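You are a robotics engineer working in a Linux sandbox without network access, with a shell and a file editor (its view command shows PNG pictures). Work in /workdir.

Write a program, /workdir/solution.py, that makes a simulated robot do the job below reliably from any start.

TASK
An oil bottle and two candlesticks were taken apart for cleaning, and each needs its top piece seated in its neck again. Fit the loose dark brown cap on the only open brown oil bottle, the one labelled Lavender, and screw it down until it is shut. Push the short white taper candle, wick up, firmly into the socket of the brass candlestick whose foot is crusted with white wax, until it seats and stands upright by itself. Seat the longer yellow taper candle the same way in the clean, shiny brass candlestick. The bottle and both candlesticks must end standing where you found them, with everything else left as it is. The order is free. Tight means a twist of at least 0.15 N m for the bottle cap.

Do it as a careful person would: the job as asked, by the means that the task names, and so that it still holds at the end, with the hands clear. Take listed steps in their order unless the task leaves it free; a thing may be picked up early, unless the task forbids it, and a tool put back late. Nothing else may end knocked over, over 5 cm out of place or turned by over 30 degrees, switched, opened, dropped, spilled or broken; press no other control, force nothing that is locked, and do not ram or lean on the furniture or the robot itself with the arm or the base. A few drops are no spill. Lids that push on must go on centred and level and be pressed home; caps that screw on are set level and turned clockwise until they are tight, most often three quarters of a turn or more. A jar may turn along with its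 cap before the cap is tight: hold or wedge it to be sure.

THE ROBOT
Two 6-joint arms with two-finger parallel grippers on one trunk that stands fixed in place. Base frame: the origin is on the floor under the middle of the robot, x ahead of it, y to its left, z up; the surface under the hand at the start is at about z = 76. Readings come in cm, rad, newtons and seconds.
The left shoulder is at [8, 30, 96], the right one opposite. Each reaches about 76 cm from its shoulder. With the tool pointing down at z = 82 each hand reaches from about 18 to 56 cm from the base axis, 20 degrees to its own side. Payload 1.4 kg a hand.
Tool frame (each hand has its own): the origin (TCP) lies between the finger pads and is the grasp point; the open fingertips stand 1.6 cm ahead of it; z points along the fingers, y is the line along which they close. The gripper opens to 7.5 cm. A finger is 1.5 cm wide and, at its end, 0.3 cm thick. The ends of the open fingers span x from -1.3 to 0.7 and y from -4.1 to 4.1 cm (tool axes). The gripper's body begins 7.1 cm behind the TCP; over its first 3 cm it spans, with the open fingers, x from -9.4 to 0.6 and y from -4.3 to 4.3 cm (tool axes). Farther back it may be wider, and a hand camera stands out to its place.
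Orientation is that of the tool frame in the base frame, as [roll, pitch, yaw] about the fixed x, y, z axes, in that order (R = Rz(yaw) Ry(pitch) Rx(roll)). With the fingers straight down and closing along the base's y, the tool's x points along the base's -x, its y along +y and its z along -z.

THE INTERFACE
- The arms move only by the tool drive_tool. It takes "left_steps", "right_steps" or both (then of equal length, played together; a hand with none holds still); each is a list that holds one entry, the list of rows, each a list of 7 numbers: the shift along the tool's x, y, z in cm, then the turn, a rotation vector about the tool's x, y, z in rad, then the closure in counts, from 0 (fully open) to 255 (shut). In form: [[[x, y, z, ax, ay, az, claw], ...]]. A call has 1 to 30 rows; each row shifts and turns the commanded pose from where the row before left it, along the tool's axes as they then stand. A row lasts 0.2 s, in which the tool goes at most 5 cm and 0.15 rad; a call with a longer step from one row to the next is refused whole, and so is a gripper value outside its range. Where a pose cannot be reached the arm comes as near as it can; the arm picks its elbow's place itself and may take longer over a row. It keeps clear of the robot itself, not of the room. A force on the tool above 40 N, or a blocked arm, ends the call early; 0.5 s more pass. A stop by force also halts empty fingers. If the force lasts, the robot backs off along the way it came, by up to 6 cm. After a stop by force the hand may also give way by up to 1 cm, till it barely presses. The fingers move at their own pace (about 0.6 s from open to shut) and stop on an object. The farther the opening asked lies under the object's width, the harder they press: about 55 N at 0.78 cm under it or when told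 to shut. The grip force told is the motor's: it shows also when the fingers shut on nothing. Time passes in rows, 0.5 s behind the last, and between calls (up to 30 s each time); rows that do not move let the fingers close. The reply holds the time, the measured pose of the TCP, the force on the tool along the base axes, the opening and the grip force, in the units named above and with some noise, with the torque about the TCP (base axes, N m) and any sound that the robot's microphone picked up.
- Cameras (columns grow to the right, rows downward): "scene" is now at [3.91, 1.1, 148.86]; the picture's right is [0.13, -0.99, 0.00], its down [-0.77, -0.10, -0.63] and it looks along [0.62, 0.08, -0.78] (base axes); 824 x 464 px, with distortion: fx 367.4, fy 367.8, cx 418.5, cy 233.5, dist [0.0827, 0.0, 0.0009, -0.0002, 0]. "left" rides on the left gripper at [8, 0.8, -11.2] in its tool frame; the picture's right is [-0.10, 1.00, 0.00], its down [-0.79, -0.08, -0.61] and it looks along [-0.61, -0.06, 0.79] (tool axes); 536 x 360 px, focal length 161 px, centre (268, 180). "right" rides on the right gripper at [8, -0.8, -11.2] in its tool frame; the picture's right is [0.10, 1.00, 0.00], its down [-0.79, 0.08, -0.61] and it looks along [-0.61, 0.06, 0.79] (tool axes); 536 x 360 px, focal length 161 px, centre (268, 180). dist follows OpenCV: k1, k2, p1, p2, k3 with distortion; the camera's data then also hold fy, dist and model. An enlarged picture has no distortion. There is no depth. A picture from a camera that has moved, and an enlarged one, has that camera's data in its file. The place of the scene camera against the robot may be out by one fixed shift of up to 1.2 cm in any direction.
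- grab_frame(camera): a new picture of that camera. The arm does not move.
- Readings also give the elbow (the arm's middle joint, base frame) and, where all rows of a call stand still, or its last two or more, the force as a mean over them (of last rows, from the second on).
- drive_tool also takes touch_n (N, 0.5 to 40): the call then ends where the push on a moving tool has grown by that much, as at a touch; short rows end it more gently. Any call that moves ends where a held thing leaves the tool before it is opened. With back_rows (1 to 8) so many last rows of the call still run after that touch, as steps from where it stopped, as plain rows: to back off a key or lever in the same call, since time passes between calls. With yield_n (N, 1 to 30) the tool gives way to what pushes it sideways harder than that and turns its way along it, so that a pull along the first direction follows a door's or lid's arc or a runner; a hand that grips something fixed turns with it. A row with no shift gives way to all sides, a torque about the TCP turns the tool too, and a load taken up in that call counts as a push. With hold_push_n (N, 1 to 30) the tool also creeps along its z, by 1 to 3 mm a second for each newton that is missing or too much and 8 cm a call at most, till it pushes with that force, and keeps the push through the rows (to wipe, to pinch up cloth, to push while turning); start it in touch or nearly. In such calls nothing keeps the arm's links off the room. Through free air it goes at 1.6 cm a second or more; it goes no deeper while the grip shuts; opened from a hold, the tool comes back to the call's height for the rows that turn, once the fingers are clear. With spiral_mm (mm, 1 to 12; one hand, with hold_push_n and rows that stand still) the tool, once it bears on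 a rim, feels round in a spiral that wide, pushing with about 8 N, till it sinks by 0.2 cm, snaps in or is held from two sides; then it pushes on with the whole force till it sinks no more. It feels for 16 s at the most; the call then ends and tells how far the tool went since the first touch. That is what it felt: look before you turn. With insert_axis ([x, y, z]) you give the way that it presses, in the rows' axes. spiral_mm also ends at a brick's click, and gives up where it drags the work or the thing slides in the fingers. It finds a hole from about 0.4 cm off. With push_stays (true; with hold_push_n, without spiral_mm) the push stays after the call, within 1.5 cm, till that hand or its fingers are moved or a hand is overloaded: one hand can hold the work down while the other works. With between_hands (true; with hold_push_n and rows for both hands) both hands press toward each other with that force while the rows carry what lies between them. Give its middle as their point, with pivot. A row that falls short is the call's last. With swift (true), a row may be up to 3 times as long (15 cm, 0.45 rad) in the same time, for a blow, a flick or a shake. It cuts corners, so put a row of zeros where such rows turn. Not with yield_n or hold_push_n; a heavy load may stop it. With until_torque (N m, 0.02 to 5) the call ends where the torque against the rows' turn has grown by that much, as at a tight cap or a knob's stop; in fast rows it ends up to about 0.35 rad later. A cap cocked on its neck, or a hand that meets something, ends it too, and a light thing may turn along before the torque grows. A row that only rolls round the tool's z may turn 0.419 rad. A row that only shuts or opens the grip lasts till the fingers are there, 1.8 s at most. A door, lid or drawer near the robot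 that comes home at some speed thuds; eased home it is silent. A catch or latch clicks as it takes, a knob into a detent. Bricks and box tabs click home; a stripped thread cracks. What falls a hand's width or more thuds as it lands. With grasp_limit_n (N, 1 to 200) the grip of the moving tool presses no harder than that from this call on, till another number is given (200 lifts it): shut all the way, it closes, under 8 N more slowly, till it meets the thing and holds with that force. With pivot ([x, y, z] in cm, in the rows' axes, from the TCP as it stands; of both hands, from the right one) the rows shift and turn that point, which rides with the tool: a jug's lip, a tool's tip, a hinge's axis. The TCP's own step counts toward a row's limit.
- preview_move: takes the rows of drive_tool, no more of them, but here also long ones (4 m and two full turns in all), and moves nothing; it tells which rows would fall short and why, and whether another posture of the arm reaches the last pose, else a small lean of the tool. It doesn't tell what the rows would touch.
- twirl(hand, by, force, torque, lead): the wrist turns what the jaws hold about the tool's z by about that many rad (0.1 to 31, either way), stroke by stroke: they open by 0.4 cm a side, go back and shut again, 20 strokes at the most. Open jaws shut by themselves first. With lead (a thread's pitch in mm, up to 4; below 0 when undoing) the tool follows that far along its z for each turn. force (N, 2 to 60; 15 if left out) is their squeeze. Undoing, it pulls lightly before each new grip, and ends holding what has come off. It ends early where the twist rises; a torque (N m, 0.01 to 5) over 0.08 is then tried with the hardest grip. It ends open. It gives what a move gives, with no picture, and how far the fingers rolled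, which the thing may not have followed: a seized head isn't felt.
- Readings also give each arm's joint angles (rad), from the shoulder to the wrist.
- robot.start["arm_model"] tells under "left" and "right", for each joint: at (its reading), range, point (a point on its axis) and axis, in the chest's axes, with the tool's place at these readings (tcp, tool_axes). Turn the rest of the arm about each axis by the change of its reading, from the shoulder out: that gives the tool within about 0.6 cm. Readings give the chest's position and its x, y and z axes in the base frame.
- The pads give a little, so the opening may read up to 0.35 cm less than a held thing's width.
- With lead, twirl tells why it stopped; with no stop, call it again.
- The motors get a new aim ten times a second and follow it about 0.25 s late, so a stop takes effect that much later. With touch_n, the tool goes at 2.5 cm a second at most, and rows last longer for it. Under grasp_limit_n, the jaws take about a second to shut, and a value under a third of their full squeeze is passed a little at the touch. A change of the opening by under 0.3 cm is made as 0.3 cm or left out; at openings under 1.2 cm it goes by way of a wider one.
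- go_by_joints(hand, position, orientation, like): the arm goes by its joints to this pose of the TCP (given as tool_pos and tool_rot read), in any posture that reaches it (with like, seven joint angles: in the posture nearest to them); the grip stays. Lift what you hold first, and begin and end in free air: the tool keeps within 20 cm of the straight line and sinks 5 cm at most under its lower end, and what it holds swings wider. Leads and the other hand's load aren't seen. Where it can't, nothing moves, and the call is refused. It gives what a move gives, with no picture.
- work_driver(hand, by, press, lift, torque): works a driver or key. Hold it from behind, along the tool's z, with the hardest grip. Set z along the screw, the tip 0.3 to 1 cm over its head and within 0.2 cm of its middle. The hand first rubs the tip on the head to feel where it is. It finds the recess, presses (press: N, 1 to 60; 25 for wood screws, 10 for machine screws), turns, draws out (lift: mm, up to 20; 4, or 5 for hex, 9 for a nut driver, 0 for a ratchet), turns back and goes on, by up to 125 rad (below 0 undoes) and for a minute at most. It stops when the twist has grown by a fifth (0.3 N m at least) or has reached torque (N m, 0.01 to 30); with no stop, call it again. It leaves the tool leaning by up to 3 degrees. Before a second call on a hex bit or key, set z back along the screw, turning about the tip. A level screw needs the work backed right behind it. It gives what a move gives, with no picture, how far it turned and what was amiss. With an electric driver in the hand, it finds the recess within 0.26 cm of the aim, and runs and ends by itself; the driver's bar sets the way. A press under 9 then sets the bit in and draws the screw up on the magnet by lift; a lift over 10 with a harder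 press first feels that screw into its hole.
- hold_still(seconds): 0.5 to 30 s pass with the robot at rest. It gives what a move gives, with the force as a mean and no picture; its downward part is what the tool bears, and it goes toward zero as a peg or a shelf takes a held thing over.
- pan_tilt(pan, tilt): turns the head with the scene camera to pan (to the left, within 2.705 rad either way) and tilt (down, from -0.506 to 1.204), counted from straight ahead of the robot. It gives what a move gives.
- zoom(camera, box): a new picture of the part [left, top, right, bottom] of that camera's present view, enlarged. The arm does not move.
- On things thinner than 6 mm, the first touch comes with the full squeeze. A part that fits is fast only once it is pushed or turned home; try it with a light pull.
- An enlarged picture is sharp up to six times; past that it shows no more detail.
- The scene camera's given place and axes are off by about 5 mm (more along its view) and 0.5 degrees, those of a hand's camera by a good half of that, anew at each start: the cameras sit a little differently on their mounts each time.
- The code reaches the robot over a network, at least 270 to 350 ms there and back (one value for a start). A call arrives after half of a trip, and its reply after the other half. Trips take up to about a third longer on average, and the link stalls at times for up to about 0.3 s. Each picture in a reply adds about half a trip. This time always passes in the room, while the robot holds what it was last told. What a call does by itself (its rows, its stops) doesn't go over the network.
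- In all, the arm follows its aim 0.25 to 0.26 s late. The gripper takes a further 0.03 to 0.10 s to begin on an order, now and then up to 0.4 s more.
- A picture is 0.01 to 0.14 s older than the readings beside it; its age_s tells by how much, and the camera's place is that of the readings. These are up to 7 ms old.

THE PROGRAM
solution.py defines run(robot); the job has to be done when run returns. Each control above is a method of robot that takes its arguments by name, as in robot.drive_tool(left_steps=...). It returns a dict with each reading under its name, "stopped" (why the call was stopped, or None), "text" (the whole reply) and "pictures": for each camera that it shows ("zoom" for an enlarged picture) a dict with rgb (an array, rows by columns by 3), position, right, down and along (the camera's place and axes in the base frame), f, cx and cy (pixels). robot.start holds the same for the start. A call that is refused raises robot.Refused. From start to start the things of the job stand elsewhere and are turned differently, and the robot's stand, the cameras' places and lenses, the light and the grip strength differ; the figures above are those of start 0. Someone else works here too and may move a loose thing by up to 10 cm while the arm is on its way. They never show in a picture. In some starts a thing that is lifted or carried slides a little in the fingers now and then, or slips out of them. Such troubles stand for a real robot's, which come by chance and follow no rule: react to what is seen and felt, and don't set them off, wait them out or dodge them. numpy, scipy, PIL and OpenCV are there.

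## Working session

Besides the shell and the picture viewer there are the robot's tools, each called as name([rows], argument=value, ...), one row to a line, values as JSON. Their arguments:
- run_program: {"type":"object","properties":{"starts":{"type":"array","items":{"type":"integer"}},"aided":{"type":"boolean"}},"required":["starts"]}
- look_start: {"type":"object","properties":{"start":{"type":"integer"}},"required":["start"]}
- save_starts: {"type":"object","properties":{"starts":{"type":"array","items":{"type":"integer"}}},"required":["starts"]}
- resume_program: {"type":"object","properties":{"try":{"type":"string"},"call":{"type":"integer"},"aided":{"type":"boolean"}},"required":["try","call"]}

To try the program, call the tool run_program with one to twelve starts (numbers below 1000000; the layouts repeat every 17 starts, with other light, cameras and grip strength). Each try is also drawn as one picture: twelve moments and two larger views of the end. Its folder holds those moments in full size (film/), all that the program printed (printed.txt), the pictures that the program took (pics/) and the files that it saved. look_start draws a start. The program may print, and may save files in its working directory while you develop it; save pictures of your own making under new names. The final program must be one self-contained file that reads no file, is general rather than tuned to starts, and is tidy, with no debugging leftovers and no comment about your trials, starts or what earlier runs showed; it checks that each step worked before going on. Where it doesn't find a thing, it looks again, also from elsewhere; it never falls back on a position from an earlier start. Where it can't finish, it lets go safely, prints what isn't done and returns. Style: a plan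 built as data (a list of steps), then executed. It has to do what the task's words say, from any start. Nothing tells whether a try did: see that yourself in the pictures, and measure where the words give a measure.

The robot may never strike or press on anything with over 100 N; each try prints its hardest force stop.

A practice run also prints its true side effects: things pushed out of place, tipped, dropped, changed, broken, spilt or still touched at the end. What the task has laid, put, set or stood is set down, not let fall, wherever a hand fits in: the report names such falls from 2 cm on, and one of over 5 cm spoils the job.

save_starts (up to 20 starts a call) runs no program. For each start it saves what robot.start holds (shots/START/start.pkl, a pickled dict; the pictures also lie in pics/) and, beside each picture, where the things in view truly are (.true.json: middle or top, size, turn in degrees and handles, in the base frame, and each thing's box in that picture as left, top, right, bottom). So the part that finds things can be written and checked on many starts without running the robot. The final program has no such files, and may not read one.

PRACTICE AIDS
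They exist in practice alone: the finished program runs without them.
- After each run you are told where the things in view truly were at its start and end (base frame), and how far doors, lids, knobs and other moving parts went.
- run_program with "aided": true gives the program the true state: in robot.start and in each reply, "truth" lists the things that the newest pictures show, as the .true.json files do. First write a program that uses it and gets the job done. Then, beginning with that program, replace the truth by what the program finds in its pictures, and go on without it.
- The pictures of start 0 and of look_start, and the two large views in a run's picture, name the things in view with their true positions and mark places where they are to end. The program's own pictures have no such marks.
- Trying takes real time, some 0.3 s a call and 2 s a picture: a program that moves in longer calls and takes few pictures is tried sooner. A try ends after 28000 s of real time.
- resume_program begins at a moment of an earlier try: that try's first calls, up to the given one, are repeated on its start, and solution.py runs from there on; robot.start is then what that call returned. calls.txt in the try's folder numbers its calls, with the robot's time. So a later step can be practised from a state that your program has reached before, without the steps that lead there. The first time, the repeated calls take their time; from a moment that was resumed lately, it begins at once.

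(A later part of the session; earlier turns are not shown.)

View /workdir/view/a.png

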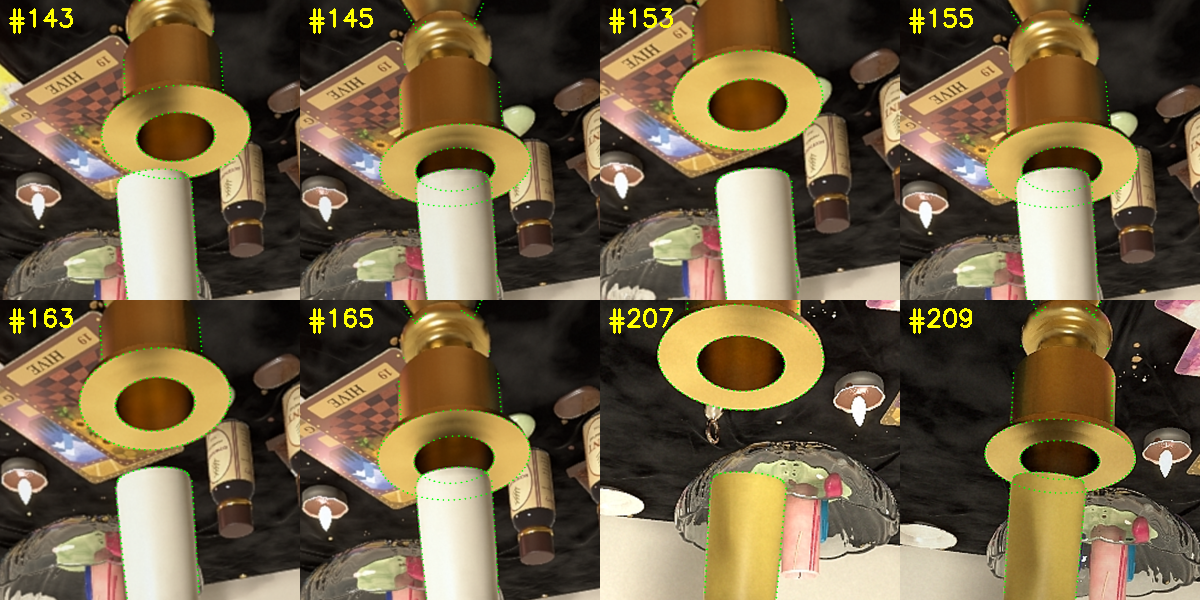

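View /workdir/runs/029_start5/film.png

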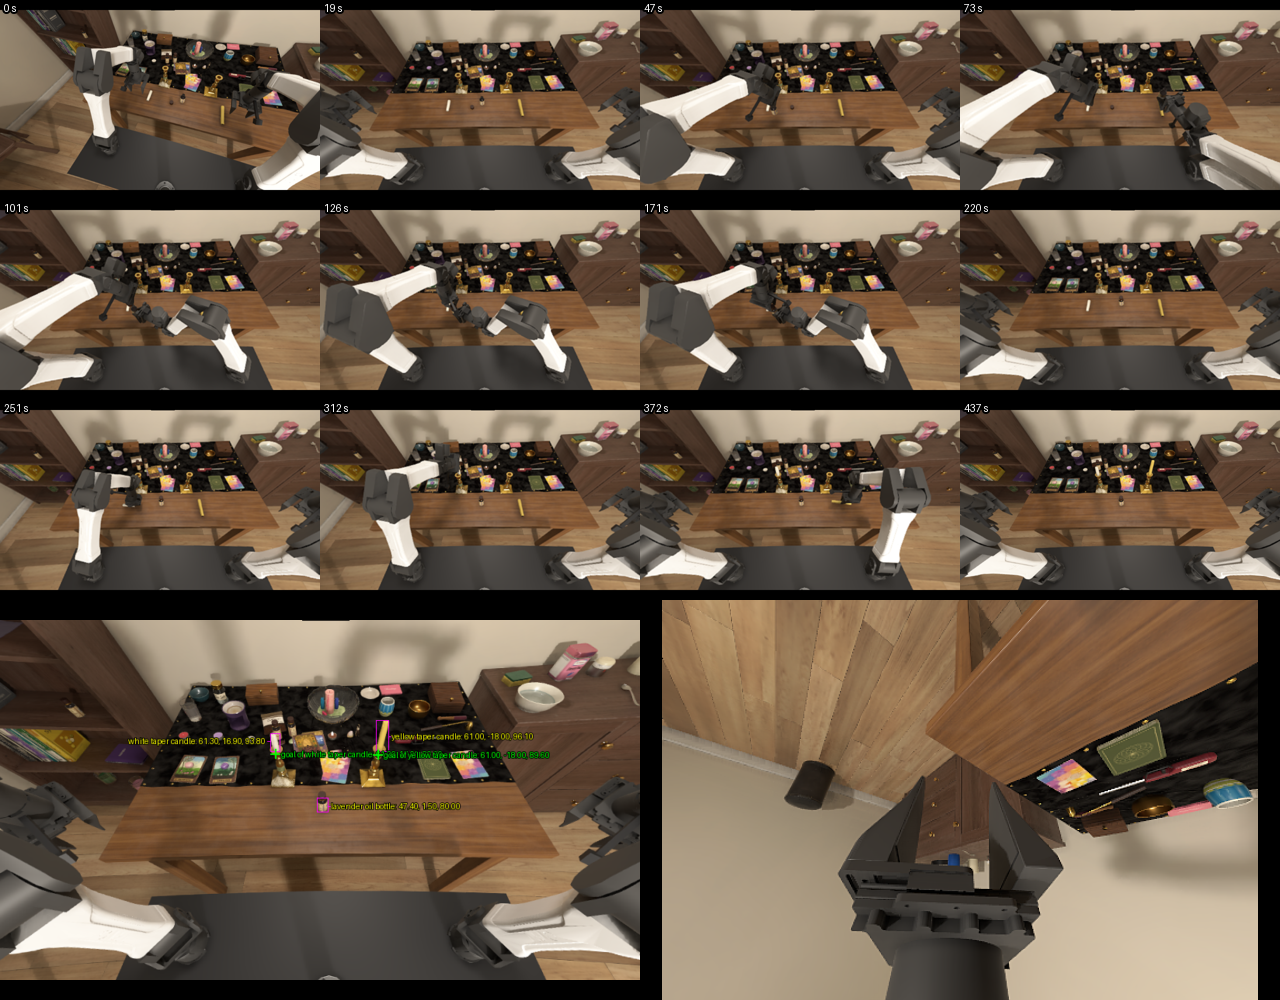

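```bash
cd /workdir && ls && cat build.sh && wc -l p1_motion.py p2_vision.py p3_job.py log.py
```

```text
__pycache__
a.py
aid.py
build.sh
camerr.py
dev.json
dry.py
e.py
kin.py
lib.py
lib0.py
log.py
montage.py
old
p1_motion.py
p2_vision.py
p3_job.py
pics
runs
shots
show.sh
solution.py
start0
sum.sh
t.py
v.py
view
views1.py
x.py
#!/bin/bash
cd /workdir
if [ "$1" = final ]; then cat p1_motion.py p2_vision.py p3_job.py > solution.py; else cat p1_motion.py p2_vision.py p3_job.py log.py > solution.py; fi
python3 -m py_compile solution.py
  264 p1_motion.py
  441 p2_vision.py
  628 p3_job.py
   87 log.py
 1420 total
```

```bash
cd /workdir && cat p1_motion.py
```

```text
"""Caps the lavender oil bottle and seats the two taper candles.

Lengths are in cm, angles in rad and forces in N, in the robot's base frame.
"""
from collections import namedtuple
from contextlib import suppress
from copy import copy
from functools import partial
from itertools import product

import cv2
import numpy as np
from scipy.spatial.transform import Rotation

UP = np.array([0.0, 0.0, 1.0])
rad = np.radians


class Trouble(Exception):
    """A step did not work out; the message says what was seen or felt."""


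def unit(v):
    v = np.asarray(v, float)
    return v / np.linalg.norm(v, axis=-1, keepdims=True)


def turned(vector):
    """The rotation matrix of a rotation vector."""
    return Rotation.from_rotvec(vector).as_matrix()


def turn_of(matrix):
    """The rotation vector of a rotation matrix."""
    return Rotation.from_matrix(matrix).as_rotvec()


def level(angle):
    """The horizontal unit vector with this heading."""
    return np.array([np.cos(angle), np.sin(angle), 0.0])


def heading_of(v):
    return np.arctan2(v[1], v[0])


def wrapped(angle):
    return (angle + np.pi) % (2 * np.pi) - np.pi


def at_height(p, z):
    return np.array([p[0], p[1], z], float)


def attitude(heading, pitch):
    """Tool axes with the fingers pitched down, closing level, and the camera underneath."""
    z = np.cos(pitch) * level(heading) - np.sin(pitch) * UP
    y = level(heading + np.pi / 2)
    return np.c_[np.cross(y, z), y, z]


# ---------------------------------------------------------------- the arms

UPPER_ARM, FOREARM, WRIST_LINK = 26.40, 25.23, 7.39
ELBOW_BEND = 0.240
TCP_FROM_WRIST = np.array([4.37, 0.0, 16.64])
JOINT_LOW = np.array([-2.58, -1.535, 0.28, -1.535, 0.035, -2.059])
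JOINT_HIGH = np.array([2.58, 2.059, 3.054, 1.535, 3.106, 2.059])
STIFFNESS = np.array([80.0, 80.0, 80.0, 10.0, 10.0, 10.0])       # N m per rad
FRICTION_LAG = np.array([5.0, 13.0, 7.0, 5.0, 5.0, 6.0]) * 1e-3  # rad
FULL_OPENING = 7.5


class Arm:
    """One arm: its kinematics, its readings, and moves that make up for joint friction."""

    def __init__(self, body, side):
        self.body, self.side = body, side
        self.sign = 1 if side == "left" else -1
        self.base = np.array([6.0, 30.0 * self.sign, 96.0])
        self.read(body.robot.start)
        self.start_afresh()
        self.claw = 0.0
        self.lag = np.array([-FRICTION_LAG, FRICTION_LAG])

    def read(self, reply):
        self.p = np.array(reply[self.side + "_tool_pos"], float)
        self.R = Rotation.from_euler("xyz", reply[self.side + "_tool_rot"]).as_matrix()
        self.force = np.array(reply[self.side + "_force"], float)
        self.torque = np.array(reply[self.side + "_torque"], float)
        self.opening = reply[self.side + "_gripper_width"]
        self.q = self.joints(self.p, self.R)

    def start_afresh(self):
        """At the start and after any stop, the arm aims where it stands."""
        self.command, self.goal, self.way = (self.p, self.R), self.q, np.zeros(6)

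    def joints(self, p, R):
        """Joint angles for a tool pose; the elbow's is out of range if it is too far."""
        wrist = p - R @ TCP_FROM_WRIST - self.base
        yaw = heading_of(wrist)
        out, side, z = level(yaw), level(yaw + np.pi / 2), R[:, 2]
        link = unit(z - (z @ side) * side)
        x0 = np.cross(side, link)
        roll = np.arctan2(R[:, 0] @ np.cross(z, x0), R[:, 0] @ x0)
        end = wrist - WRIST_LINK * link
        r, h = end @ out - 2.0, end[2]
        cosine = (r * r + h * h - UPPER_ARM ** 2 - FOREARM ** 2) / (2 * UPPER_ARM * FOREARM)
        bend = np.arccos(np.clip(cosine, -1, 1))
        rise = np.arctan2(h, r) + np.arctan2(FOREARM * np.sin(bend),
                                             UPPER_ARM + FOREARM * np.cos(bend))
        pitch = np.arctan2(-link[2], link @ out)
        return np.array([-self.sign * yaw, np.pi / 2 - rise, bend + ELBOW_BEND,
                         pitch + rise - bend - ELBOW_BEND,
                         np.pi / 2 + self.sign * np.arcsin(np.clip(z @ side, -1, 1)),
                         -self.sign * roll])

    def chain(self, q):
        """Elbow, end of the forearm, wrist and tool axes at these joint angles."""
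        yaw = -self.sign * q[0]
        out, side = level(yaw), level(yaw + np.pi / 2)
        rise = np.pi / 2 - q[1]
        upper, fore, link = (np.cos(a) * out + np.sin(a) * UP for a in
                             (rise, rise - q[2] + ELBOW_BEND, rise - q[2] - q[3]))
        elbow = self.base + 2.0 * out + UPPER_ARM * upper
        end = elbow + FOREARM * fore
        swing, roll = self.sign * (q[4] - np.pi / 2), -self.sign * q[5]
        z = np.cos(swing) * link + np.sin(swing) * side
        x0 = np.cross(side, link)
        x = np.cos(roll) * x0 + np.sin(roll) * np.cross(z, x0)
        return elbow, end, end + WRIST_LINK * link, np.c_[x, np.cross(z, x), z]

    def pose(self, q):
        _, _, wrist, R = self.chain(q)
        return wrist + R @ TCP_FROM_WRIST, R

    def jacobian(self, q):
        """Shift (m) and turn of the tool for each joint's turn."""
        p, R = self.pose(q)
        moved = [self.pose(q + step) for step in np.eye(6) * 1e-5]
        return np.array([np.r_[(p2 - p) / 100, turn_of(R2 @ R.T)] for p2, R2 in moved]).T / 1e-5

    @staticmethod
    def leeway(q):
        """How far the joints are from their nearest limit."""
        return min(np.min(q - JOINT_LOW), np.min(JOINT_HIGH - q))

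    def send(self, commands, **options):
        """Plays joint commands, a row each; tells why it was stopped, if it was."""
        rows = []
        p, R = self.command
        for q in commands:
            p2, R2 = self.pose(np.clip(q, JOINT_LOW + 0.005, JOINT_HIGH - 0.005))
            turn = turn_of(R.T @ R2)
            n = int(max(np.linalg.norm(p2 - p) / 4.9, np.linalg.norm(turn) / 0.148)) + 1
            for k in range(n):
                shift = (R @ turned(turn * k / n)).T @ (p2 - p) / n
                rows.append([float(v) for v in (*shift, *turn / n, self.claw)])
            p, R = p2, R2
        self.command = (p, R)
        for first in range(0, len(rows), 30):
            steps = {self.side + "_steps": [rows[first:first + 30]]}
            reply = self.body.call("drive_tool", **steps, **options)
            if reply["stopped"]:
                return reply["stopped"]
        return None

    def lead(self):
        """What has to be added to the joint angles to overcome friction."""
        return self.lag.mean(0) + self.way * (self.lag[1] - self.lag[0]) / 2

    def commands(self, path, last):
        """The commands that take the joints along a path against their friction."""
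        commands = []
        for q in path:
            moving = np.abs(q - last) > 4e-4
            self.way = np.where(moving, np.sign(q - last), self.way)
            last = np.where(moving, q, last)
            commands.append(q + self.lead())
        self.goal = path[-1]
        return commands

    def follow(self, path, free=True):
        """Goes along joint angles. Moves in free air also teach each joint's lag."""
        stopped = self.send(self.commands(path, self.q if free else self.goal))
        if stopped:
            raise Trouble(f"the {self.side} arm was stopped: {stopped}")
        if free:
            miss = np.clip(self.goal - self.q, -0.02, 0.02)
            for row, way in enumerate((-1, 1)):
                self.lag[row] += np.where(self.way == way, 0.4 * miss, 0)

    def press(self, force, point):
        """Bears on a point with this force for a moment, by aiming each joint beyond its place."""
        wrench = np.r_[force, np.cross(point - self.p, force) / 100]
        beyond = self.jacobian(self.q).T @ wrench / STIFFNESS
        q = self.q
        self.send([q + share * beyond for share in
                   np.r_[np.linspace(0.1, 1, 7), 1, 1, 1, np.linspace(0.8, 0, 5)]])
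        self.goal, self.way = q, np.zeros(6)

    def eased(self, q0, q1, speed):
        """Shares of the way between two postures, one a row, slow at both ends."""
        (p0, R0), (p1, R1) = self.pose(q0), self.pose(q1)
        length = max(np.linalg.norm(p1 - p0), 25 * np.linalg.norm(turn_of(R1 @ R0.T)),
                     25 * np.abs(q1 - q0).max())
        n = int(length / (0.2 * speed) + min(length, 2.0)) + 1
        t = np.arange(1, n + 1) / n
        return t - 0.6 * np.sin(2 * np.pi * t) / (2 * np.pi)

    def swing_path(self, q0, q1, speed=12.0):
        return [q0 + s * (q1 - q0) for s in self.eased(q0, q1, speed)]

    def line_path(self, q0, p1, R1, speed=8.0):
        p0, R0 = self.pose(q0)
        turn = turn_of(R1 @ R0.T)
        return [self.joints(p0 + s * (p1 - p0), turned(s * turn) @ R0)
                for s in self.eased(q0, self.joints(p1, R1), speed)]

    def aim(self):
        return self.pose(self.goal)

    def line(self, p, R=None, speed=8.0, free=True):
        """Takes the TCP straight to p."""
        R = self.aim()[1] if R is None else R
        path = self.line_path(self.q if free else self.goal, p, R, speed)
        if min(map(self.leeway, path)) < 0:
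            raise Trouble(f"the {self.side} arm does not reach {np.round(p, 1)}")
        self.follow(path, free)

    def settle(self, within=0.1, tries=3):
        """Creeps up on the present goal until the readings agree with it."""
        for _ in range(tries):
            if np.linalg.norm(self.p - self.aim()[0]) < within:
                return
            self.follow([self.goal] * 2)

    def fingers(self, opening, force=200):
        """Sets the opening; zero shuts the fingers with the given force."""
        self.claw = 255 * (1 - opening / FULL_OPENING)
        self.send([self.joints(*self.command)], grasp_limit_n=force)
        return self.opening


class Body:
    """The robot, with both arms' readings kept up to date."""

    def __init__(self, robot):
        self.robot, self.reply = robot, robot.start
        self.left, self.right = Arm(self, "left"), Arm(self, "right")

    def call(self, control, **arguments):
        try:
            reply = getattr(self.robot, control)(**arguments)
        except self.robot.Refused as refusal:
            raise Trouble(f"the robot refused {control}: {refusal}") from None
        if "left_tool_pos" in reply:
            self.reply = reply
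            for arm in (self.left, self.right):
                arm.read(reply)
                if reply["stopped"]:
                    arm.start_afresh()
        return reply
```

```bash
cd /workdir && cat p2_vision.py
```

```text
# ---------------------------------------------------------------- the things

TABLE = 76.0
WORK_AREA = np.array([[22, -52, TABLE], [78, 52, TABLE + 8]])

# Bounds on red, green over red, and blue over red.
COLOURS = {
    "white": ((105, 300), (0.84, 1.05), (0.66, 1.00)),
    "yellow": ((105, 300), (0.76, 0.95), (0.25, 0.58)),
    "brass": ((70, 300), (0.62, 0.90), (0.10, 0.55)),
    "label": ((55, 280), (0.70, 0.95), (0.36, 0.70)),
    "glass": ((-20, 100), (0.65, 1.10), (0.56, 1.20)),
    "amber": ((45, 300), (0.40, 0.82), (-0.10, 0.38)),
    "brown": ((0, 85), (0.42, 0.82), (0.15, 0.80)),
}


class Shape:
    """A solid of revolution.

    profile: (height, radius) from the foot up; rings: circles that show as edges;
    paint: (from, to, share of the radius, colour); sides: the heights between which its
    outline is round enough to go by.
    """

    def __init__(self, profile, rings, paint, sides=(0, np.inf)):
        self.h, self.r = np.array(profile, float).T
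        self.height = self.h[-1]
        self.rings, self.paint, self.sides = rings, paint, sides

    def part(self, low, high, painted=True):
        """The same solid, of which only what lies between two heights is looked for."""
        part = copy(self)
        part.sides = max(low, self.sides[0]), min(high, self.sides[1])
        part.rings = [ring for ring in self.rings if low <= ring[0] <= high]
        part.paint = [(max(a, low), min(b, high), *rest) for a, b, *rest in self.paint
                      if painted and a <= high and b >= low]
        return part

    def radius(self, h):
        return np.interp(h, self.h, self.r, left=0, right=0)

    def hides(self, foot, axis, points, eye):
        """Which of the points lie behind this solid."""
        reach = np.geomspace(0.15, 15, 28)[:, None]
        probes = points[:, None] + reach * unit(eye - points)[:, None] - foot
        h = probes @ axis
        out = np.sqrt(np.maximum((probes ** 2).sum(-1) - h ** 2, 0))
        return (out < self.radius(h) - 0.03).any(1)

    def outline(self, foot, axis, eye, step):
        """Points on the edges that the eye sees, and the edges' directions there."""
        rise = (eye - foot) @ axis
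        toward = eye - foot - rise * axis
        far, front = np.linalg.norm(toward), unit(toward)
        aside = np.cross(axis, front)
        h = np.arange(self.sides[0] + 0.15, min(self.sides[1], self.height) - 0.1, step)
        r, slope = self.radius(h), (self.radius(h + 0.04) - self.radius(h - 0.04)) / 0.08
        cosine = (r + slope * (rise - h)) / far
        h, r, slope, cosine = (v[np.abs(cosine) < 0.97, None] for v in (h, r, slope, cosine))
        points, tangents = [], []
        for sign in (-1, 1):
            out = cosine * front + sign * np.sqrt(1 - cosine ** 2) * aside
            points.append(foot + h * axis + r * out)
            tangents.append(np.cross(out - slope * axis, points[-1] - eye))
        for h, r in self.rings:
            angle = np.linspace(0, 2 * np.pi, int(5 * r / step) + 4, endpoint=False)[:, None]
            out = np.cos(angle) * front + np.sin(angle) * aside
            points.append(foot + h * axis + r * out)
            tangents.append(np.cross(axis, out))
        points, tangents = np.vstack(points), unit(np.vstack(tangents))
        seen = ~self.hides(foot, axis, points, eye)
        return points[seen], tangents[seen]

    def spots(self, foot, axis, eye):
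        """For each colour, points on the side that faces the eye."""
        front = unit(eye - foot - (eye - foot) @ axis * axis)
        outs = [turned(angle * axis) @ front for angle in (-0.5, 0, 0.5)]
        return [(colour, np.array([foot + h * axis + share * self.radius(h) * out
                                   for h in np.linspace(low, high, 5) for out in outs]))
                for low, high, share, colour in self.paint]


def taper(length, colour):
    return Shape([(0, 0.98), (0.1, 1.05), (length - 0.25, 0.91), (length, 0.76)],
                 [(0.02, 0.98), (length - 0.02, 0.76)], [(0.5, length - 0.5, 1, colour)])


BOTTLE = Shape([(0, 1.5), (0.25, 1.7), (5.3, 1.7), (5.6, 1.57), (5.9, 1.4), (6.15, 1.1),
                (6.35, 0.91), (8, 0.92)],
               [(0.47, 1.7), (5.23, 1.7), (8, 0.93), (8, 0.66)],
               [(0.9, 4.8, 1, "label"), (5.5, 7.7, 1, "glass")])
CAP = Shape([(0, 1.34), (0.55, 1.35), (0.58, 1.32), (2.2, 1.32)],
            [(0, 1.34), (0.17, 1.35), (0.55, 1.35), (2.15, 1.33)],
            [(0.3, 0.42, 1, "amber"), (0.8, 1.9, 1, "brown"), (2.2, 2.2, 0.3, "glass")])
CANDLESTICK = Shape([(0, 5.2), (0.7, 5.2), (2.5, 2.2), (3.5, 1.7), (5.5, 1.6), (6.5, 1.4), (8, 1.6),
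                     (9, 1.55), (10, 1.35), (11.4, 0.72), (11.8, 1.0), (12.2, 1.3), (12.6, 0.8),
                     (12.9, 0.9), (13.2, 1.45), (15.1, 1.45), (15.65, 2.15), (15.8, 2.15)],
                    [(15.8, 2.15), (15.8, 1.15)],
                    [(8, 10.5, 1, "brass"), (15.8, 15.8, 0.77, "brass")], sides=(6.5, 15.2))


class Thing:
    """Where a thing is: its foot and axis, kept in the hand's axes while it is held.

    home: its foot and axis where it was last lifted, with the hand's attitude there.
    """

    def __init__(self, name, shape):
        self.name, self.shape = name, shape
        self.holder = self.where = self.home = None

    def frame(self):
        return (self.holder.p, self.holder.R) if self.holder else (np.zeros(3), np.eye(3))

    def place(self, foot, axis):
        p, R = self.frame()
        self.where = (foot - p) @ R, axis @ R

    @property
    def axis(self):
        return self.frame()[1] @ self.where[1]

    def at(self, height):
        p, R = self.frame()
        return p + R @ (self.where[0] + height * self.where[1])

    @property
    def middle(self):
        return self.at(self.shape.height / 2)

    def balls(self):
        """Spheres (x, y, z, radius) that stand for it when room is checked."""
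        heights = np.linspace(0.9, self.shape.height - 0.9, int(self.shape.height / 1.2) + 1)
        balls = [np.r_[self.at(h), min(self.shape.radius([h - 0.9, h, h + 0.9]).max(), 2.2)]
                 for h in heights]
        if self.shape.r[0] > 2.2:
            balls += [np.r_[self.at(0.3) + self.shape.r[0] * level(angle), 1.2]
                      for angle in np.arange(16) * np.pi / 8]
        return np.array(balls)

    def rest(self):
        """Takes it that the thing stands or lies on the table, where it is."""
        if self.axis[2] > 0.7:
            self.place(at_height(self.middle, TABLE), UP)
        else:
            self.place(at_height(self.at(0), TABLE + self.shape.r.max()),
                       level(heading_of(self.axis)))

    def pass_to(self, holder):
        foot, axis = self.at(0), self.axis
        self.holder = holder
        self.place(foot, axis)


# ---------------------------------------------------------------- seeing

ON_TABLE = np.array([1, 1, 0.03, 0.01, 0.01, 0.08])


class Camera:
    """A camera's place and lens."""

    def __init__(self, data):
        self.eye = np.array(data["position"], float)
        self.axes = np.c_[data["right"], data["down"], data["along"]]
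        self.f, self.centre = data["f"], np.array([data["cx"], data["cy"]])
        self.bulge = data["dist"][0] if "dist" in data else 0.0
        self.size = np.array(data["rgb"].shape[1::-1])

    def project(self, points):
        v = (points - self.eye) @ self.axes
        v = v[..., :2] / np.maximum(v[..., 2:], 0.5)
        return v * (1 + self.bulge * (v ** 2).sum(-1, keepdims=True)) * self.f + self.centre

    def ray(self, pixel):
        return self.axes @ np.r_[(pixel - self.centre) / self.f, 1]

    def scale(self, point):
        """Pixels for a centimetre at that point."""
        return self.f / max((point - self.eye) @ self.axes[:, 2], 2)

    def inside(self, pixels):
        return ((pixels > 2) & (pixels < self.size - 3)).all(-1)

    def box_around(self, points, margin):
        """The part of the view, in the view's own proportions, that shows these points."""
        pixels = self.project(points)
        low, high = pixels.min(0), pixels.max(0)
        half = (high - low) / 2 + margin * self.scale(points.mean(0))
        half = np.clip((half / self.size).max(), 1 / 12, 0.5) * self.size
        middle = np.clip((low + high) / 2, half, self.size - half)
        return [float(v) for v in (*(middle - half), *(middle + half))]


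class Picture(Camera):
    """A picture, in which shapes are searched for and fitted by their edges and colours."""

    def __init__(self, data):
        super().__init__(data)
        self.rgb = cv2.GaussianBlur(np.asarray(data["rgb"], np.float32), (0, 0), 0.9)
        self.fields, self.tints = {}, {}

    def reduced(self, shrink):
        return cv2.GaussianBlur(self.rgb, (0, 0), 0.45 * shrink)[::shrink, ::shrink]

    def field(self, shrink):
        """Edge strength (up to one) and doubled direction, as complex numbers."""
        if shrink not in self.fields:
            gy, gx = np.gradient(np.log(self.reduced(shrink) + 12), axis=(0, 1))
            doubled = ((gx + 1j * gy) ** 2).sum(-1)
            floor = 6 * np.median(np.abs(doubled)) + 1e-3
            self.fields[shrink] = (doubled / (np.abs(doubled) + floor)).astype(np.complex64)
        return self.fields[shrink]

    def tint(self, colour):
        """How well each pixel has this colour."""
        if colour not in self.tints:
            red, green, blue = np.moveaxis(self.rgb + 1, -1, 0)
            fits = 1
            for value, (low, high), soft in zip((red, green / red, blue / red), COLOURS[colour],
                                                (25, 0.05, 0.08)):
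                fits = fits * np.clip(np.minimum(value - low, high - value) / soft + 0.5, 0, 1)
            self.tints[colour] = fits
        return self.tints[colour]

    def edges(self, shape, foot, axis, step, others=()):
        """The shape's visible edge points, their pixels, and their normals in the picture."""
        points, tangents = shape.outline(foot, axis, self.eye, step)
        pixels = self.project(points)
        along = unit(self.project(points + 0.01 * tangents) - pixels + 1e-9)
        seen = self.inside(pixels)
        for other in others:
            seen &= ~other.shape.hides(other.at(0), other.axis, points, self.eye)
        return points[seen], pixels[seen], along[seen, ::-1] * [1, -1]

    def scan(self, shape, foot, axis, reach, grain, others=()):
        """The best match among shifts across the picture: its score and its shift in pixels."""
        scale = self.scale(foot + axis * shape.height / 2)
        shrink = max(1, int(round(grain * scale)))
        n = int(reach * scale / shrink)

        def windows(image, pixels):
            padded = np.pad(image, n + 1)
            u, v = np.rint(np.clip(pixels, 0, self.size - 1) / shrink).astype(int).T + 1
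            view = np.lib.stride_tricks.sliding_window_view(padded, (2 * n + 1,) * 2)
            return view[np.minimum(v, len(view) - 1), np.minimum(u, view.shape[1] - 1)]

        painted = np.mean(
            [windows(self.tint(colour)[::shrink, ::shrink], self.project(points)).mean(0)
             for colour, points in shape.spots(foot, axis, self.eye)] or [1], 0)
        if painted.max() < 0.15:
            return 0, np.zeros(2)
        _, pixels, normals = self.edges(shape, foot, axis, 0.35, others)
        if len(pixels) < 8:
            return 0, np.zeros(2)
        facing = ((normals @ [1, -1j]) ** 2).astype(np.complex64)
        score = np.tensordot(facing, windows(self.field(shrink), pixels), 1).real / len(pixels)
        score *= 0.4 + 0.6 * painted
        v, u = np.unravel_index(score.argmax(), score.shape)
        return score.max(), (np.array([u, v]) - n) * shrink

    def offsets(self, pixels, normals, span):
        """How far along each normal the nearest clear edge lies, and how clear it is."""
        t = np.arange(-2 * span - 2, 2 * span + 3) * 0.75
        line = pixels[:, None] + t[:, None] * normals[:, None]
        aside = (normals[:, ::-1] * [1, -1])[:, None]
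        colour = sum(cv2.remap(self.rgb, (line + k * aside).astype(np.float32), None,
                               cv2.INTER_LINEAR, borderMode=cv2.BORDER_REPLICATE)
                     for k in (-2, 0, 2)) / 3
        slope = np.linalg.norm(colour[:, 2:] - colour[:, :-2], axis=-1)
        before, here, after = slope[:, :-2], slope[:, 1:-1], slope[:, 2:]
        contrast = here / (colour[:, 2:-2].mean(-1) + 25)
        clear = contrast ** 2 / (contrast ** 2 + 0.08 ** 2) * (here >= np.maximum(before, after))
        found = t[2:-2] + 0.375 * (after - before) / np.maximum(2 * here - before - after, 1e-3)
        best = (clear * np.exp(-0.5 * (t[2:-2] / span) ** 2)).argmax(1)
        rows = np.arange(len(pixels))
        return np.clip(found[rows, best], t[0], t[-1]), clear[rows, best]

    def fit(self, shape, start, expected, doubt, others=()):
        """Draws the shape onto the picture's edges; gives its score, foot and axis.

        doubt: how far it may be from the expected pose, in shifts and turns about x, y, z.
        """
        (foot, axis), half = start, shape.height / 2
        for span in (6, 6, 4, 4, 3, 3, 2, 2):
            points, pixels, normals = self.edges(shape, foot, axis, 0.15, others)
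            if len(points) < 20:
                return 0, foot, axis
            offset, clear = self.offsets(pixels, normals, span)
            middle = foot + half * axis
            moves = [*np.eye(3), *(np.cross(a, points - middle) for a in np.eye(3))]
            J = np.array([((self.project(points + 1e-3 * move) - pixels) * normals).sum(1)
                          for move in moves]).T / 1e-3
            astray = np.r_[middle - expected[0] - half * expected[1], np.cross(expected[1], axis)]
            step = np.zeros(6)
            for _ in range(4):
                weight = 0.1 * clear / (1 + ((offset - J @ step) / (0.4 * span)) ** 2) ** 2
                step = np.linalg.solve((J.T * weight) @ J + np.diag(1 / doubt ** 2),
                                       (J.T * weight) @ offset - astray / doubt ** 2)
            axis = turned(step[3:]) @ axis
            foot = middle + step[:3] - half * axis
        return self.rate(shape, foot, axis, others), foot, axis

    def rate(self, shape, foot, axis, others=()):
        """How well the picture bears out this pose, from 0 to 1."""
        _, pixels, normals = self.edges(shape, foot, axis, 0.15, others)
        if len(pixels) < 20:
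            return 0
        u, v = np.rint(pixels).astype(int).T
        edges = (self.field(1)[v, u] * (normals @ [1, -1j]) ** 2).real.mean()
        return edges * (0.4 + 0.6 * np.mean([self.share(colour, points) for colour, points
                                             in shape.spots(foot, axis, self.eye)] or [1]))

    def share(self, colour, points):
        """The share of these points that shows the colour."""
        u, v = np.rint(np.clip(self.project(points), 0, self.size - 1)).astype(int).T
        return self.tint(colour)[v, u].mean()

    def locate(self, shape, foot, axis, doubt, others=()):
        """Finds a shape near its expected pose; gives its score, foot and axis."""
        half = shape.height / 2
        middle = foot + half * axis
        sight = unit(middle - self.eye)
        reach, tilt = 2 * doubt[:3].max(), 2 * doubt[3:].max()
        trials = []
        for depth in spread(reach, 0.07 * np.linalg.norm(middle - self.eye)):
            for angle in spread(tilt, 0.25 / half):
                centre, leaning = middle + depth * sight, turned(angle * sight) @ axis
                score, shift = self.scan(shape, centre - half * leaning, leaning, reach, 0.12,
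                                         others)
                centre = centre + self.axes[:, :2] @ shift / self.scale(centre)
                trials.append((score, centre - half * leaning, leaning))
        trials.sort(key=lambda trial: -trial[0])
        return max((self.fit(shape, trial[1:], (foot, axis), doubt, others)
                    for trial in trials[:4]), key=lambda fitted: fitted[0])

    def sweep(self, shape, axes, height):
        """Likely poses of a shape anywhere on the table, with its middle at this height."""
        half, trials = shape.height / 2, []
        for x in np.arange(WORK_AREA[0, 0] + 4, WORK_AREA[1, 0], 8):
            for y in np.arange(WORK_AREA[0, 1] + 4, WORK_AREA[1, 1], 8):
                tile = np.array([x, y, height])
                if not self.inside(self.project(tile)):
                    continue
                for axis in axes:
                    score, shift = self.scan(shape, tile - half * axis, axis, 5, 0.25)
                    ray = self.ray(self.project(tile) + shift)
                    trials.append((score, self.eye + ray * (height - self.eye[2]) / ray[2], axis))
        best = []
        for score, middle, axis in sorted(trials, key=lambda trial: -trial[0]):
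            if len(best) < 6 and score > 0 and all(np.linalg.norm(middle - other) > 3
                                                   for other, _ in best):
                best.append((middle, axis))
        poses = [(middle - half * axis, axis) for middle, axis in best]
        return sorted((self.fit(shape, pose, pose, ON_TABLE) for pose in poses),
                      key=lambda fitted: -fitted[0])


def spread(reach, step):
    """Evenly spaced values around zero."""
    n = int(reach / step + 0.5)
    return np.arange(-n, n + 1) * step


def doubt(shift, tilt, height=None):
    """How far a pose may be off, in cm and degrees."""
    return np.r_[shift, shift, height or shift, [rad(tilt)] * 3]


class Eyes:
    """The three cameras. An arm stands for its hand's camera, None for the head's."""

    SURE = 0.4

    def __init__(self, body):
        self.body = body
        pictures = body.robot.start["pictures"]
        self.cameras = {arm: Camera(pictures[arm.side]) for arm in (body.left, body.right)}
        self.mounts = {arm: ((camera.eye - arm.p) @ arm.R, arm.R.T @ camera.axes)
                       for arm, camera in self.cameras.items()}
        self.cameras[None] = Camera(pictures["scene"])

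    def turn_head(self, pan, tilt):
        self.body.call("pan_tilt", pan=pan, tilt=tilt)
        reply = self.body.call("grab_frame", camera="scene")
        self.cameras[None] = Camera(reply["pictures"]["scene"])

    def picture(self, arm, points, margin):
        """An enlarged picture that shows these points with a margin around them."""
        camera = self.cameras[arm]
        if arm:
            place, axes = self.mounts[arm]
            camera.eye, camera.axes = arm.p + arm.R @ place, arm.R @ axes
        reply = self.body.call("zoom", camera=arm.side if arm else "scene",
                               box=camera.box_around(np.array(points), margin))
        return Picture(reply["pictures"]["zoom"])

    def find(self, picture, thing, doubt, others=(), part=None):
        """Updates a thing's place from the picture, if it is there."""
        score, foot, axis = picture.locate(part or thing.shape, thing.at(0), thing.axis, doubt,
                                           others)
        if score < self.SURE:
            raise Trouble(f"the {thing.name} is not seen where it was")
        thing.place(foot, axis)

    def look(self, arm, thing, doubt, others=()):
        ends = [thing.at(0), thing.at(thing.shape.height)]
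        picture = self.picture(arm, ends, thing.shape.r.max() + 2 * doubt[0])
        self.find(picture, thing, doubt, others)

    def overview(self, arm):
        (x0, y0, z0), (x1, y1, z1) = WORK_AREA
        return self.picture(arm, [(x0, y0, z0), (x0, y1, z0), (x1, y0, z1), (x1, y1, z1)], 0)

    def search(self, arm, overview, shape, lying, count=1):
        """Foot, axis and picture for what a close look bears out of the overview's hints."""
        if lying:
            axes, height = [level(angle) for angle in np.arange(18) * np.pi / 18], shape.r.max()
        else:
            axes, height = [UP], shape.height / 2
        found = []
        for _, foot, axis in overview.sweep(shape, axes, TABLE + height)[:count + 3]:
            top = foot + shape.height * axis
            picture = self.picture(arm, [foot, top], shape.r.max() + 1.5)
            poses = [(foot, axis), (top, -axis)][:1 + lying]
            score, foot, axis = max((picture.locate(shape, *pose, ON_TABLE) for pose in poses),
                                    key=lambda fitted: fitted[0])
            if score > self.SURE + 0.08:
                found.append((foot, axis, picture))
            if len(found) == count:
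                break
        return found


def is_waxy(foot, _, picture):
    """Whether much of a candlestick's foot is white."""
    return picture.share("white", np.array([foot + 1.3 * UP + r * level(angle) for r in (2.8, 3.6)
                                            for angle in np.linspace(0, 2 * np.pi, 40)])) > 0.13
```

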